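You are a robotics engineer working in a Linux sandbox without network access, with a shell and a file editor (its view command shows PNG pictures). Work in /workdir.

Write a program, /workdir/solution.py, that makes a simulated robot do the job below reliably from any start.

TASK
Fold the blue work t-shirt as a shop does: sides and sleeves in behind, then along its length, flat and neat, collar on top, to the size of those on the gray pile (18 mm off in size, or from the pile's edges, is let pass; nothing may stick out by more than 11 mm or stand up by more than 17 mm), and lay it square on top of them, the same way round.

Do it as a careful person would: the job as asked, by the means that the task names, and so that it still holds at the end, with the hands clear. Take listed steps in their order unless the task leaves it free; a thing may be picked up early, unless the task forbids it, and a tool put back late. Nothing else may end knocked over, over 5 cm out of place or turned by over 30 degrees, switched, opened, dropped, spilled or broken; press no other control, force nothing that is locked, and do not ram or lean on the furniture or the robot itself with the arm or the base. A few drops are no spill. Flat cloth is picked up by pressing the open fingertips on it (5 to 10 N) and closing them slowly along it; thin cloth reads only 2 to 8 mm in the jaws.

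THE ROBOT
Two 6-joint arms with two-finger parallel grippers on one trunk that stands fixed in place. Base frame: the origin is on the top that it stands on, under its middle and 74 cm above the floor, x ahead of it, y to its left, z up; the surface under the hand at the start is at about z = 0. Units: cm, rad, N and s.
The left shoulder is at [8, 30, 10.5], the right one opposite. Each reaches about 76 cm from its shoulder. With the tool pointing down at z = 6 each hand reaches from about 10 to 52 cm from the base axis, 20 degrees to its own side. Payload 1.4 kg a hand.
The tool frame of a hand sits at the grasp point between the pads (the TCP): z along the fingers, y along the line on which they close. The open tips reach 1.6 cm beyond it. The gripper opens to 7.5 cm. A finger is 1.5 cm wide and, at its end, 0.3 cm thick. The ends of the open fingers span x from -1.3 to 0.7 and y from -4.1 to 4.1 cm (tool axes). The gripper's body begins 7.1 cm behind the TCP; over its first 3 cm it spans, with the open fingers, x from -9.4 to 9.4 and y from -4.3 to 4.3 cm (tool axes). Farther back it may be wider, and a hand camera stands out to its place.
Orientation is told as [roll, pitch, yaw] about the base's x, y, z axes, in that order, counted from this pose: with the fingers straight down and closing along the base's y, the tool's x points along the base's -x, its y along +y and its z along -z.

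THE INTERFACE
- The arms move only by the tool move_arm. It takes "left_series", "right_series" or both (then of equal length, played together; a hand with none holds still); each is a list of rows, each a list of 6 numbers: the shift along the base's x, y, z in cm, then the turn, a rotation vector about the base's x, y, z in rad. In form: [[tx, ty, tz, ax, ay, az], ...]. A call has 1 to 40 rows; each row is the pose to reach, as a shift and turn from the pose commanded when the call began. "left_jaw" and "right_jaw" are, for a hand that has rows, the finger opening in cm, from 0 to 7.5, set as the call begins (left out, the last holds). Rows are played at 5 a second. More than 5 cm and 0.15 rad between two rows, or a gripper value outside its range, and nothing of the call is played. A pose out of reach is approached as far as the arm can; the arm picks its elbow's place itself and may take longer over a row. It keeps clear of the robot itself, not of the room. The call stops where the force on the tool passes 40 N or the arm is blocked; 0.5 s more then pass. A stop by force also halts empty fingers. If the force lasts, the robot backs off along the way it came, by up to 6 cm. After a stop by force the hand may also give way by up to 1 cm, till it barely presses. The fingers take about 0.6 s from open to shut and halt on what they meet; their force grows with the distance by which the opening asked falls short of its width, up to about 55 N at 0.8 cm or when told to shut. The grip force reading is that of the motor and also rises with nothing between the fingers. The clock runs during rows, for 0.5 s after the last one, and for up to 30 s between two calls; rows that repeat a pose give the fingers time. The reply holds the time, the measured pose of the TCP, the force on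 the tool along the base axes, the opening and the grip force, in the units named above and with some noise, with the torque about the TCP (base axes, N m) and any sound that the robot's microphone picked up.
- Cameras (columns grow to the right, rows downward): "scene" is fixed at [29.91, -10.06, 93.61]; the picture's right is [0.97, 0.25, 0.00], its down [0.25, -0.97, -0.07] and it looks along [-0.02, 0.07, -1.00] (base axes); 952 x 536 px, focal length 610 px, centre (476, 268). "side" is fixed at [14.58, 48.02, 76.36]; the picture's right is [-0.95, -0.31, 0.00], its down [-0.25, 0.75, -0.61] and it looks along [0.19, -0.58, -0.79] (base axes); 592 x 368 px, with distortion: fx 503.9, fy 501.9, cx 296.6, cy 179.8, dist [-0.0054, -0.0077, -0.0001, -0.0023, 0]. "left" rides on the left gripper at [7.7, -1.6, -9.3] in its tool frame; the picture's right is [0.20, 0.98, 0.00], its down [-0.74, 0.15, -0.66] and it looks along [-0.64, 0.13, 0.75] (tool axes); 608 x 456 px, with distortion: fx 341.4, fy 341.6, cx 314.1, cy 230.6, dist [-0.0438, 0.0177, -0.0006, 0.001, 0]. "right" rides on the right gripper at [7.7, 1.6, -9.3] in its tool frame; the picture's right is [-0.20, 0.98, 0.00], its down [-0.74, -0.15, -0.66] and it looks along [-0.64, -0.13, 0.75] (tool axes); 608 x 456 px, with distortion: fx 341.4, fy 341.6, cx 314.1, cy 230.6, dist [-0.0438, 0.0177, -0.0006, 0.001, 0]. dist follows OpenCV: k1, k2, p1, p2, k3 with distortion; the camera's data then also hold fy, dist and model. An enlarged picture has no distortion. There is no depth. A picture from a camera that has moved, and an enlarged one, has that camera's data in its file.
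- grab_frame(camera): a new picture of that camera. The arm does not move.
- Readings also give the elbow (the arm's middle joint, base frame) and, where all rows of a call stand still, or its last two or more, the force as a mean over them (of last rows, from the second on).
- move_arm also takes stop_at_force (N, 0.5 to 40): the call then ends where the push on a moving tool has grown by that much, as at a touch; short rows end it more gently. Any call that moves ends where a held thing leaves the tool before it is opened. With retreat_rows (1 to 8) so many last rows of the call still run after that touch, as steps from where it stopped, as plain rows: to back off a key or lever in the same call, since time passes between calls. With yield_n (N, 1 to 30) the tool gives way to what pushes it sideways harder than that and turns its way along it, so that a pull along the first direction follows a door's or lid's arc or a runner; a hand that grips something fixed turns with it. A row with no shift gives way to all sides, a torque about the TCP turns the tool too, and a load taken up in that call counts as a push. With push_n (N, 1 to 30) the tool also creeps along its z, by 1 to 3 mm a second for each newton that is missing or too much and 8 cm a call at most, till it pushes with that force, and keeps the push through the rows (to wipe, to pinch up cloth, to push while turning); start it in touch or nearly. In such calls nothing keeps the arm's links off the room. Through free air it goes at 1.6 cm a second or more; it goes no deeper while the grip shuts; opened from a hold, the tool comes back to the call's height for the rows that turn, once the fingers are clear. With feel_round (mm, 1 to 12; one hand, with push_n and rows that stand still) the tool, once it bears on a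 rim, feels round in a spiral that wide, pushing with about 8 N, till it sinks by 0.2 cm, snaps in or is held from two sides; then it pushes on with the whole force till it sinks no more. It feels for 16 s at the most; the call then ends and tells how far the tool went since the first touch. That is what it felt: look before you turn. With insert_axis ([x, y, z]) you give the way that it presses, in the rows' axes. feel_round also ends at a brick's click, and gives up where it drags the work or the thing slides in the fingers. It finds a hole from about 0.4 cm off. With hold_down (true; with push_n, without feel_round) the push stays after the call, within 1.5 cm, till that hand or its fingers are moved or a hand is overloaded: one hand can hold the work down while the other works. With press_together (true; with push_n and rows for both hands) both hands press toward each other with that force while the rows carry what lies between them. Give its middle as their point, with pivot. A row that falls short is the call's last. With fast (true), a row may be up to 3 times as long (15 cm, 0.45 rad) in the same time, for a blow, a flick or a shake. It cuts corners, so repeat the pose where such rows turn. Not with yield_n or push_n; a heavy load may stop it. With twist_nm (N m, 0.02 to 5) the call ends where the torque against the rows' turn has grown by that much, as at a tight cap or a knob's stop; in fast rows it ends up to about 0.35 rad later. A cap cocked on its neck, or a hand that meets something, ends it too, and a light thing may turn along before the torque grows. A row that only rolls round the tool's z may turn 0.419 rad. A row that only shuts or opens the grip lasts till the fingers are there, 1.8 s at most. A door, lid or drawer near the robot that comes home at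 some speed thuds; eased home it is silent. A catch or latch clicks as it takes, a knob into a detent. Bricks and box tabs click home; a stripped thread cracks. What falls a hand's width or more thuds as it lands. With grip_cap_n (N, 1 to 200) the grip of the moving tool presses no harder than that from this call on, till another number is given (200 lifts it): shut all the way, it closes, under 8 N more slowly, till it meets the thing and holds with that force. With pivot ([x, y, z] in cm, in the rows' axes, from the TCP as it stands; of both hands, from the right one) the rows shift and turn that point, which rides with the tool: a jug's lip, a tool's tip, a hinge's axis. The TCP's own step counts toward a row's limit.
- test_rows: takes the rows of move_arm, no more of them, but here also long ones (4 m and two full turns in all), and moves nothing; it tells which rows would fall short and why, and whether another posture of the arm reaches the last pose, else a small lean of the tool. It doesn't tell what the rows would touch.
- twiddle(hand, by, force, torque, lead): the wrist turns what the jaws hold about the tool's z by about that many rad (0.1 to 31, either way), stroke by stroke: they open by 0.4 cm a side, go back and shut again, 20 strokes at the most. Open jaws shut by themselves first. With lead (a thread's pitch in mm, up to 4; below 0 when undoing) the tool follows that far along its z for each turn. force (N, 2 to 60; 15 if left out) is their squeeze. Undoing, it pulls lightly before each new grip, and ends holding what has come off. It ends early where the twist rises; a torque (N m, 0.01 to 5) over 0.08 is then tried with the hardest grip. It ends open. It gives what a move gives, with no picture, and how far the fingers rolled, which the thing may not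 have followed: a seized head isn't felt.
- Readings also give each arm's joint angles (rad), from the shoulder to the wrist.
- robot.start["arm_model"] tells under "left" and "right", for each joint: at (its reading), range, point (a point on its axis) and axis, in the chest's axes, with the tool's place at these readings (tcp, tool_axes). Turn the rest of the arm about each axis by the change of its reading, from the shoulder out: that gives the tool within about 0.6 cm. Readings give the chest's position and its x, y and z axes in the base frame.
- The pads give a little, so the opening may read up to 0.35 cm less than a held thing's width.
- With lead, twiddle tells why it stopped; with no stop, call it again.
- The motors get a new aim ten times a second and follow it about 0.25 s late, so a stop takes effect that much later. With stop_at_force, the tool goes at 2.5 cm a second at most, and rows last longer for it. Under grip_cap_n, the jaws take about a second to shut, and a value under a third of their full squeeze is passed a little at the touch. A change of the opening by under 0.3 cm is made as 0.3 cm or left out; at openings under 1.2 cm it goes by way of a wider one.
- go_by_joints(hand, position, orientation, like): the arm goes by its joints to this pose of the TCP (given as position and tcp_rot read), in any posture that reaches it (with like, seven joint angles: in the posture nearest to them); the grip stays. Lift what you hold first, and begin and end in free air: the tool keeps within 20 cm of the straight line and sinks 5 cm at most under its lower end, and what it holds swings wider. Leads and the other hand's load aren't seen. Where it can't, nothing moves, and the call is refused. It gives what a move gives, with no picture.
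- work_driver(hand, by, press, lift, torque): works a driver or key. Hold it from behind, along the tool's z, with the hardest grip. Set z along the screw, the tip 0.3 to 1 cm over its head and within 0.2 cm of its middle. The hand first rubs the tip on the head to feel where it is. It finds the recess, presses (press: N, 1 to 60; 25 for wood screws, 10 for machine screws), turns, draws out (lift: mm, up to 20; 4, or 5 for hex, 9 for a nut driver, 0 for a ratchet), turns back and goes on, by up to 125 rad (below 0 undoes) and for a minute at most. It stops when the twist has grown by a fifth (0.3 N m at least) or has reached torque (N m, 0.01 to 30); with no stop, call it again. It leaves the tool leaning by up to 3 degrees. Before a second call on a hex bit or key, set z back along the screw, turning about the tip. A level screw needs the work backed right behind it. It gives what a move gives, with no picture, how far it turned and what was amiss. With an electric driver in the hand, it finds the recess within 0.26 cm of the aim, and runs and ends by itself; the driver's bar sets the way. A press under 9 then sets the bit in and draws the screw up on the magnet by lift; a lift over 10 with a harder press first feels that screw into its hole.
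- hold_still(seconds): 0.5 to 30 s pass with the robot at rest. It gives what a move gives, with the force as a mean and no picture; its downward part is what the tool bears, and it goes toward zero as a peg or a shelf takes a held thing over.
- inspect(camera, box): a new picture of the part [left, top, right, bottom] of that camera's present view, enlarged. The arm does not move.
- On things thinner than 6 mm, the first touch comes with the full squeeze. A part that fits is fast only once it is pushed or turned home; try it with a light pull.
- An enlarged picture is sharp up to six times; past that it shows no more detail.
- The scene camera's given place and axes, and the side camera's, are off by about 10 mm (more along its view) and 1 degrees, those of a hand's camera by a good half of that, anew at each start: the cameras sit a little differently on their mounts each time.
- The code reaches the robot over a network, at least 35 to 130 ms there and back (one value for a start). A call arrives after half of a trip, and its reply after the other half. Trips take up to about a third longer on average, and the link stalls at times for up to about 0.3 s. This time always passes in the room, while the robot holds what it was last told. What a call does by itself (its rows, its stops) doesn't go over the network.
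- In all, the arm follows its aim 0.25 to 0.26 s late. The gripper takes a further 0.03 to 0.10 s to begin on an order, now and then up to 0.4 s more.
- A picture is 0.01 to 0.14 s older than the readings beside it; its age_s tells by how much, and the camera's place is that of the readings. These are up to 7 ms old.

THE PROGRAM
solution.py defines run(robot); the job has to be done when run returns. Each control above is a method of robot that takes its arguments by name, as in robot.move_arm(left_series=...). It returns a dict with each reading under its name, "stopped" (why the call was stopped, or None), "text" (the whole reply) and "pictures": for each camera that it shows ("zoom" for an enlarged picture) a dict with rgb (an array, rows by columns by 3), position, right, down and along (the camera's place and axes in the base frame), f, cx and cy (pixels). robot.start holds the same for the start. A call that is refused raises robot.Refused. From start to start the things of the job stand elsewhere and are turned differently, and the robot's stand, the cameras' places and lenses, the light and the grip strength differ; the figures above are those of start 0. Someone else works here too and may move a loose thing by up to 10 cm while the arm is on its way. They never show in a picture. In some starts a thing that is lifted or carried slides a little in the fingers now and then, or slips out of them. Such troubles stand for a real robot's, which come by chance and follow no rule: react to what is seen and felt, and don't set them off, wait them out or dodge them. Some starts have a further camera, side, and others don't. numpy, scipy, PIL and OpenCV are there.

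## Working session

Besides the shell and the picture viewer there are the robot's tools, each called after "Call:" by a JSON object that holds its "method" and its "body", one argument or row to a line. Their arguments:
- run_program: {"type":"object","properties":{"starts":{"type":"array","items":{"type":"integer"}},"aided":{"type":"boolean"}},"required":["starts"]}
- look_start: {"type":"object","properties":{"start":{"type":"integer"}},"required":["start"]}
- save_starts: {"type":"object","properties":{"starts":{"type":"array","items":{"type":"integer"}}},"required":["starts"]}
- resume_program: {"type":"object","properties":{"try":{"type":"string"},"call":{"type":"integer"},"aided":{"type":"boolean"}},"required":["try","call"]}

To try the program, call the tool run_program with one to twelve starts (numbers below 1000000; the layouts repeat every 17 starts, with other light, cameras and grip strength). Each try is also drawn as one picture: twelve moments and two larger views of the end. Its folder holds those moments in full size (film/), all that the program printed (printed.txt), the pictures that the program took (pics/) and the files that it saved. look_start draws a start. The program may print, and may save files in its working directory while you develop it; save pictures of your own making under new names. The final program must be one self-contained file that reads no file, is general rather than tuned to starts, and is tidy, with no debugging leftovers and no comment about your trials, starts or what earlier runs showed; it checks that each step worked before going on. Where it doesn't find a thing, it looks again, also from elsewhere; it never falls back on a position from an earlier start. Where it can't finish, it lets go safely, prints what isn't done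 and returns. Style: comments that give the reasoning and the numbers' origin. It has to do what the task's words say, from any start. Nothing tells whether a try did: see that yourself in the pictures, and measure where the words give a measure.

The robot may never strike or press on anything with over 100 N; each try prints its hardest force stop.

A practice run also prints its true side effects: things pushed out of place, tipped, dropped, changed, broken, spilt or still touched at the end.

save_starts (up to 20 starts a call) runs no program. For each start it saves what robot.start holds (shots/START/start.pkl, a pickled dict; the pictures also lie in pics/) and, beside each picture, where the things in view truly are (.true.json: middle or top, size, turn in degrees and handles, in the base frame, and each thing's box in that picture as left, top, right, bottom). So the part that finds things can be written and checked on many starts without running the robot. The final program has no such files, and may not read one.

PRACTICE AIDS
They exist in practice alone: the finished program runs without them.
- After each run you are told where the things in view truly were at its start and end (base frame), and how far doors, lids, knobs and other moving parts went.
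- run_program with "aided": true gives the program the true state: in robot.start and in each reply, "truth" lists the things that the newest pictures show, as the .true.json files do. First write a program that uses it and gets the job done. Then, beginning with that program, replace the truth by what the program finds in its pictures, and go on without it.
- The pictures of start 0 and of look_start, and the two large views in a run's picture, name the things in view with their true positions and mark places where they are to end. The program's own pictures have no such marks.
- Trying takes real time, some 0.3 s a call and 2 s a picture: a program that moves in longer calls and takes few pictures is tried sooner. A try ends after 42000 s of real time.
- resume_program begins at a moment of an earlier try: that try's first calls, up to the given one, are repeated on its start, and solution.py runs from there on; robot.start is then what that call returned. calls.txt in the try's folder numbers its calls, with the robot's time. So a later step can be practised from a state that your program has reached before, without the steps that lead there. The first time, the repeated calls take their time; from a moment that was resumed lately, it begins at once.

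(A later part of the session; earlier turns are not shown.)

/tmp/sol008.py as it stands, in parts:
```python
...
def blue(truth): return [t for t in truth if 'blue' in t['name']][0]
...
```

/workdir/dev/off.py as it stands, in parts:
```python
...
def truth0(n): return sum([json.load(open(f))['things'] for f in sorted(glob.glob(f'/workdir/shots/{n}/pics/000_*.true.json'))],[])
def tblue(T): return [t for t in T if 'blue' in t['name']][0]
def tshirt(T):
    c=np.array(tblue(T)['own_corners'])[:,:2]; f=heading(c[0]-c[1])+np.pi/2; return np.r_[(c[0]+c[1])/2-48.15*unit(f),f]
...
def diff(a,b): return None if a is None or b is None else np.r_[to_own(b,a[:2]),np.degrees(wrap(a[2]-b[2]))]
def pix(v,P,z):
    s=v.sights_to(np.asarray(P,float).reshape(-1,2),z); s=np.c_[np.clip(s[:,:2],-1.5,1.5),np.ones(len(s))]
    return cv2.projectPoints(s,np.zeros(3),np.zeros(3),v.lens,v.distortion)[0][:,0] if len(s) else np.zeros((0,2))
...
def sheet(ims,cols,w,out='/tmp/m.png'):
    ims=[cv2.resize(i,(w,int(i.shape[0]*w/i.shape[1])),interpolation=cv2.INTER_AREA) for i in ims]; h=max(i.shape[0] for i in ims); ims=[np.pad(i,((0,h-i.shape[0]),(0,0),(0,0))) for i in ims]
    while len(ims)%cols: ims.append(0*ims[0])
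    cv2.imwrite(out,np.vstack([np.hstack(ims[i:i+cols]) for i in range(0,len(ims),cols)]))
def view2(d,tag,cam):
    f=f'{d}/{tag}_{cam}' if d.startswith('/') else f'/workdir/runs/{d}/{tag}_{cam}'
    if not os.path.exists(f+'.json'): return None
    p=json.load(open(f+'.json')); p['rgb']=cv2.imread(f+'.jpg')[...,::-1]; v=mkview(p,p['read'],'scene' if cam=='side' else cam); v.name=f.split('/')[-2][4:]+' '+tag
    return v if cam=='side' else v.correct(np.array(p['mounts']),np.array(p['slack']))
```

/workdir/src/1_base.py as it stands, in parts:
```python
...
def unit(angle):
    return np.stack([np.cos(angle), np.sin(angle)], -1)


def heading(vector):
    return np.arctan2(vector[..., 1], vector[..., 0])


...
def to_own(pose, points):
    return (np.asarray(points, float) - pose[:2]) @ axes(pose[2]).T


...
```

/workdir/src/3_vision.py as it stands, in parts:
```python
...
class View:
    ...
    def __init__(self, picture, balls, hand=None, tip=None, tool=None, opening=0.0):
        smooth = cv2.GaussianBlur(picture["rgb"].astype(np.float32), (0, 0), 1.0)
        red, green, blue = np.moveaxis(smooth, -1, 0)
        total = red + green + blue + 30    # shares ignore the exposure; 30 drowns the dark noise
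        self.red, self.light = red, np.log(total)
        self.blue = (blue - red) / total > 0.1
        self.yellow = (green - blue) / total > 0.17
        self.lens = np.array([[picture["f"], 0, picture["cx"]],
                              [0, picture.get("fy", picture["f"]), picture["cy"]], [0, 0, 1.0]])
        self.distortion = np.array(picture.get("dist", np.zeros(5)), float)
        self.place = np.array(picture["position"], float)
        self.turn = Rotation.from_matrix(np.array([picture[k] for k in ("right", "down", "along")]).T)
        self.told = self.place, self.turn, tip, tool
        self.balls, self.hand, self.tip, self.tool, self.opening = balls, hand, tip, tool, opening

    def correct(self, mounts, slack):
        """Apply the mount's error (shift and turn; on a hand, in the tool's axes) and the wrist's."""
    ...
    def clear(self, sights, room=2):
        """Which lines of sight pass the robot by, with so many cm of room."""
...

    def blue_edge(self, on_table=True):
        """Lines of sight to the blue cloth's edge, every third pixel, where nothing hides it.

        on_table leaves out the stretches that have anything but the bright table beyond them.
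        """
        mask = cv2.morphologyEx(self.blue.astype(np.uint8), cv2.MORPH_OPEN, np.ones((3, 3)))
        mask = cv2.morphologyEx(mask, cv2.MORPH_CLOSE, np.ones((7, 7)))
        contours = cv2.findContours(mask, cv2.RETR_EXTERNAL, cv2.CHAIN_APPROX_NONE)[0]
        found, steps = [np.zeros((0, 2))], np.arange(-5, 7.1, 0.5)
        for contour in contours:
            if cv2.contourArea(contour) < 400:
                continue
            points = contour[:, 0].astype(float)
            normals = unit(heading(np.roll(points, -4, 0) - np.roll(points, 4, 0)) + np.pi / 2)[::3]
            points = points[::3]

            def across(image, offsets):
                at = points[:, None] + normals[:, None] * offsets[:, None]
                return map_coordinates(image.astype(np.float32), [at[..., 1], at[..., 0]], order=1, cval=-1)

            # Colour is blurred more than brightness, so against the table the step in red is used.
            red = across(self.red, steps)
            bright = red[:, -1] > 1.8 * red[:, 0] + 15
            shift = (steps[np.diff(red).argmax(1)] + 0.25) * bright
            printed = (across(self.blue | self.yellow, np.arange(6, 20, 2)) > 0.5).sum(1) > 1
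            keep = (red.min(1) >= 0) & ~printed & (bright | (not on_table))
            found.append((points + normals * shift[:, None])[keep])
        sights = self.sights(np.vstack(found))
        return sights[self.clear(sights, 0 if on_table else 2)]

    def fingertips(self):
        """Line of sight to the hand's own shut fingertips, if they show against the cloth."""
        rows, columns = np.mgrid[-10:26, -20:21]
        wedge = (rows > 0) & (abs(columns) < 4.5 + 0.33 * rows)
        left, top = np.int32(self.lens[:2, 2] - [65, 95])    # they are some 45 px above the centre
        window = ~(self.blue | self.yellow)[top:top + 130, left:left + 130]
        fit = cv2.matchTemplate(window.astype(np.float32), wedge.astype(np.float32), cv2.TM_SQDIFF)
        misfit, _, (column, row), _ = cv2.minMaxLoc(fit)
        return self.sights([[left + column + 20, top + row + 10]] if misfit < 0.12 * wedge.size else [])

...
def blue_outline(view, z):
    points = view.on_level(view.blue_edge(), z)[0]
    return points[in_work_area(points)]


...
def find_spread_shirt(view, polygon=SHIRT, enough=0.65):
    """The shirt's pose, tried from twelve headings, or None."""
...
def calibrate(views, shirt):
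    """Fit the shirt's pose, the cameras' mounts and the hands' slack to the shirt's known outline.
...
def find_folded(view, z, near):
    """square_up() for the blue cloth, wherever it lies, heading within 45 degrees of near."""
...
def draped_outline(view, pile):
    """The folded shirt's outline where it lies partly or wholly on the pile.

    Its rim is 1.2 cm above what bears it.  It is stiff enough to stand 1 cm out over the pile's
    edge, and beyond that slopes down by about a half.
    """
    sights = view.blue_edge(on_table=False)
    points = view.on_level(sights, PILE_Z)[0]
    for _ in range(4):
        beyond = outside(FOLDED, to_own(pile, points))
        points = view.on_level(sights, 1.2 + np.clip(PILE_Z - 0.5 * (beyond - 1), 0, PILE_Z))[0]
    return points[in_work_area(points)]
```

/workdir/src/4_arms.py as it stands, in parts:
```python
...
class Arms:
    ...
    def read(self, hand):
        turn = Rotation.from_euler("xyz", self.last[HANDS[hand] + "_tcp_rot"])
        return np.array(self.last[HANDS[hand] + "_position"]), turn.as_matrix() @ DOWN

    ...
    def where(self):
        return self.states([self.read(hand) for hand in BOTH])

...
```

View /tmp/m.png

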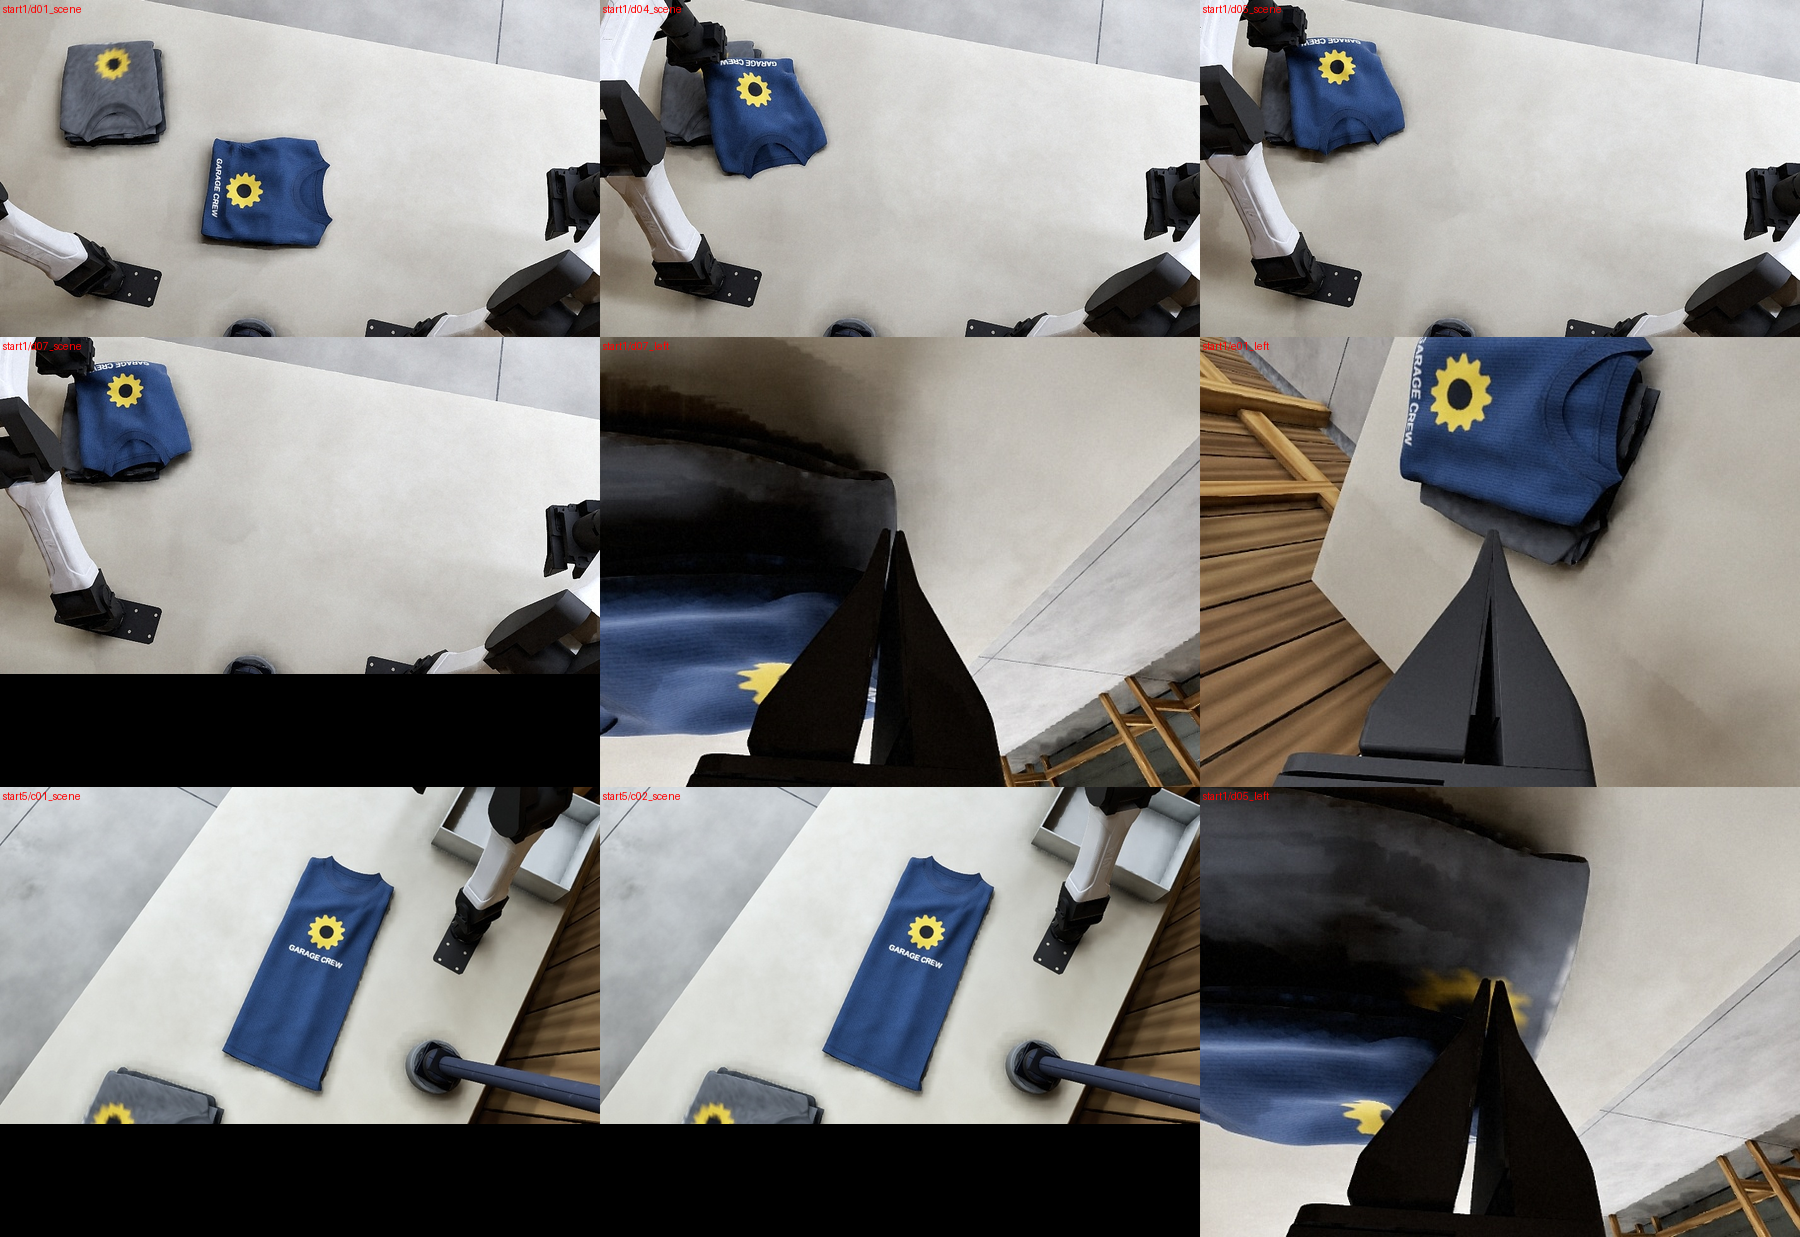

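```bash
cd /workdir; cat > /tmp/t.py <<'E'
exec(open('/workdir/dev/off.py').read())
ims=[]
for n,tag in ((1,'d01'),(5,'c01'),(4,'z01'),(12,'z01'),(10,'d01'),(8,'e02')):
    v=view2(f'011_start{n}',tag,'scene'); P=blue_outline(v,1.0); im=v.rgb[...,::-1].copy(); q=pix(v,P,1.0); c=np.median(q,0).astype(int); r=125
    im=cv2.copyMakeBorder(im,r,r,r,r,0)[c[1]:c[1]+2*r,c[0]:c[0]+2*r]; im=cv2.resize(im,None,fx=2.2,fy=2.2,interpolation=cv2.INTER_CUBIC)
    for p in (q-c+r+.5)*2.2-.5: cv2.circle(im,tuple(np.round(p).astype(int).tolist()),1,(0,0,255),-1)
    ims.append(im); s=cv2.GaussianBlur(v.rgb.astype(np.float32),(0,0),1); b=(s[...,2]-s[...,0])/(s.sum(-1)+30)
    print(n,len(P),P.min(0),P.max(0),'shirt',np.median(s[v.blue],0),np.percentile(b[v.blue],[10,50,90]),'table',np.median(s.reshape(-1,3),0))
sheet(ims,3,550)
E
python3 /tmp/t.py
```

```text
1 185 [16.9  -9.02] [41.61 18.32] shirt [ 40.59  62.87 105.7 ] [0.24 0.28 0.29] table [192.83 191.03 186.8 ]
5 316 [  1.1  -31.44] [43.16 18.45] shirt [ 44.74  70.25 114.18] [0.13 0.27 0.29] table [187.7  190.73 189.66]
4 190 [14.38 -9.72] [37.96 17.  ] shirt [37.9  57.6  90.67] [0.22 0.25 0.26] table [186.72 180.12 162.85]
12 174 [ 16.87 -10.84] [40.88 15.72] shirt [48.16 65.97 99.03] [0.18 0.21 0.22] table [187.24 173.98 159.78]
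10 130 [ 19.23 -10.59] [44.22 15.94] shirt [ 45.57  66.51 100.23] [0.11 0.25 0.26] table [164.53 162.15 155.13]
8 151 [31.66 25.48] [60.93 56.65] shirt [46.05 62.22 90.26] [0.17 0.2  0.21] table [224.75 204.07 182.44]
```

View /tmp/m.png

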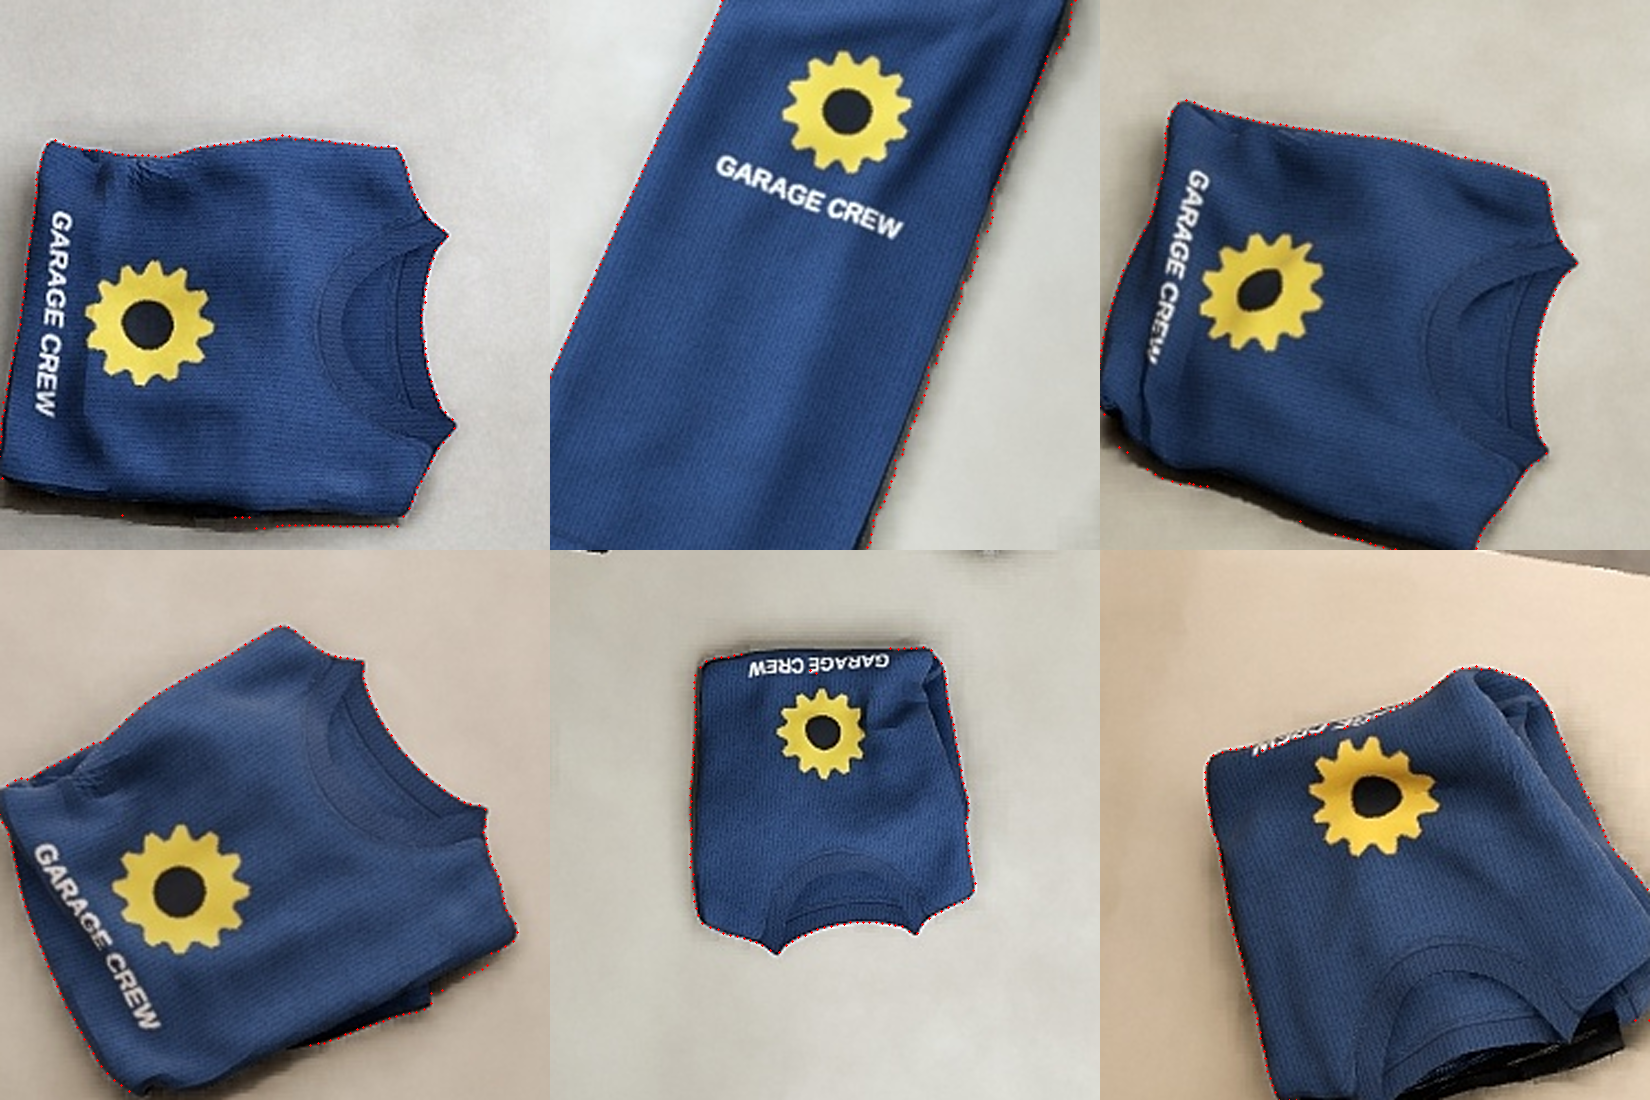

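```bash
cd /workdir; mkdir -p old; cp -r src old/src011; python3 - <<'E'
s=open('src/3_vision.py').read()
s=s.replace('''        self.blue = (blue - red) / total > 0.1
''','''        self.blueness = (blue - red) / total    # 0.2 to 0.3 on the shirt, up to 0.13 on the post
        self.blue = self.blueness > 0.1
''')
old=s[s.index('    def blue_edge('):s.index('    def fingertips(')]
new='''    def blue_edge(self):
        """Lines of sight to the blue cloth's edge, every third pixel, where nothing hides it."""
        mask = cv2.morphologyEx(self.blue.astype(np.uint8), cv2.MORPH_OPEN, np.ones((3, 3)))
        mask = cv2.morphologyEx(mask, cv2.MORPH_CLOSE, np.ones((7, 7)))
        contours = cv2.findContours(mask, cv2.RETR_EXTERNAL, cv2.CHAIN_APPROX_NONE)[0]
        found, steps = [np.zeros((0, 3))], np.arange(-5, 7.1, 0.5)
        for contour in contours:
            points = contour[:, 0].astype(float)
            normals = unit(heading(np.roll(points, -4, 0) - np.roll(points, 4, 0)) + np.pi / 2)[::3]
            points = points[::3]

            def across(image, offsets):
                at = points[:, None] + normals[:, None] * offsets[:, None]
                return map_coordinates(image.astype(np.float32), [at[..., 1], at[..., 0]], order=1, cval=-1)

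            if cv2.contourArea(contour) < 400 or np.percentile(across(self.blueness, steps[:1]), 70) < 0.16:
                continue
            # Colour is blurred more than brightness, so against the table the step in red is used.
            # A step more than 2.5 px out is the rim of a shadow.
            red = across(self.red, steps)
            shift = steps[np.diff(red).argmax(1)] + 0.25
            on_table = (red[:, -1] > 1.8 * red[:, 0] + 15) & (shift < 2.5)
            printed = (across(self.blue | self.yellow, np.arange(6, 20, 2)) > 0.5).sum(1) > 1
            sights = self.sights(points + normals * (shift * on_table)[:, None])
            unhidden = np.where(on_table, self.clear(sights, 0), self.clear(sights))
            found.append(sights[(red.min(1) >= 0) & ~printed & unhidden])
        return np.vstack(found)

'''
s=s.replace(old,new).replace('blue_edge(on_table=False)','blue_edge()')
open('src/3_vision.py','w').write(s)
E
cat > /tmp/t2.py <<'E'
exec(open('/workdir/dev/off.py').read())
for n in (0,1,2,3,4,5,7,8,9,10,12,14):
    R=f'011_start{n}'; v=view2(R,'s01','scene'); sh=find_spread_shirt(v)
    vs=[v]+[view2(R,t,c) for t in ('s02','s03') for c in ('left','right','scene')]
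    pose,m,sl,share=calibrate(vs,sh); T=truth0(n)
    v=view2(R,'c01','scene').correct(m,sl); f=find_folded(v,.6,np.pi/2); t=tblue(v.truth); C=to_own(f[0],np.array(t['corners'])[:,:2]); 
    e=[np.polyval(f[1][0 if c[1]>0 else 1],c[0])-c[1] for c in sorted(C.tolist(),key=lambda c:(c[1]>0,c[0]))]
    print(n,'%.2f'%share,diff(pose,tshirt(T)),np.degrees(sl[:,1]),'strip far',np.array(e[:2]),'near',np.array(e[2:]),'hem %.1f'%(f[2]-C[:,0].max()),'len %.1f'%(2*f[2]),'neck %.1f'%(to_own(f[0],t['neck'][:2])[0]+f[2]))
E
timeout 500 python3 /tmp/t2.py
```

```text
0 0.94 [ 0.82 -0.16  0.34] [1.17 1.21] strip far [0.22 0.52] near [-0.21 -0.33] hem 1.2 len 48.9 neck 0.4
1 0.94 [ 1.03 -0.12  0.39] [-2.64 -0.68] strip far [-0.32 -0.13] near [-0.53 -0.13] hem 1.2 len 48.8 neck 0.5
2 0.94 [-0.49  0.91 -0.08] [ 2.97 -3.32] strip far [-0.02  0.58] near [1.2  0.66] hem -0.6 len 48.7 neck 1.9
3 0.91 [ 0.38  0.05 -0.51] [-4.2  -0.57] strip far [ 0.04 -0.45] near [ 1.06 -0.35] hem 0.7 len 48.7 neck 1.0
4 0.96 [0.06 0.02 1.29] [ 2.59 -3.98] strip far [-0.05  0.91] near [-0.24  0.17] hem 0.3 len 48.7 neck 1.6
5 0.94 [ 0.23 -0.01 -0.26] [-0.9  -0.48] strip far [-0.27 -0.43] near [-0.   -1.06] hem 0.6 len 48.7 neck 1.1
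7 0.98 [0.01 0.03 0.09] [ 1.92 -0.42] strip far [-0.22  0.3 ] near [-0.82 -0.44] hem 0.1 len 48.7 neck 1.3
8 0.92 [-0.58 -0.02 -0.09] [1.35 0.83] strip far [0.22 0.26] near [-0.48 -0.4 ] hem -0.3 len 48.1 neck 2.1
9 0.92 [ 0.14  0.08 -0.39] [-0.83 -0.14] strip far [-0.01 -0.39] near [-0.53 -0.83] hem 0.2 len 48.3 neck 1.3
10 0.95 [-0.3   0.62 -1.39] [2.28 2.51] strip far [ 0.71 -0.25] near [ 1.04 -0.79] hem -0.3 len 48.6 neck 2.0
12 0.94 [-0.68  0.27  0.04] [ 0.23 -4.5 ] strip far [-0.07  0.39] near [ 0.19 -0.35] hem -0.5 len 48.5 neck 1.9
14 0.93 [0.14 0.06 0.41] [0.61 1.83] strip far [-0.48  0.34] near [0.33 0.24] hem 0.3 len 48.8 neck 1.4
```

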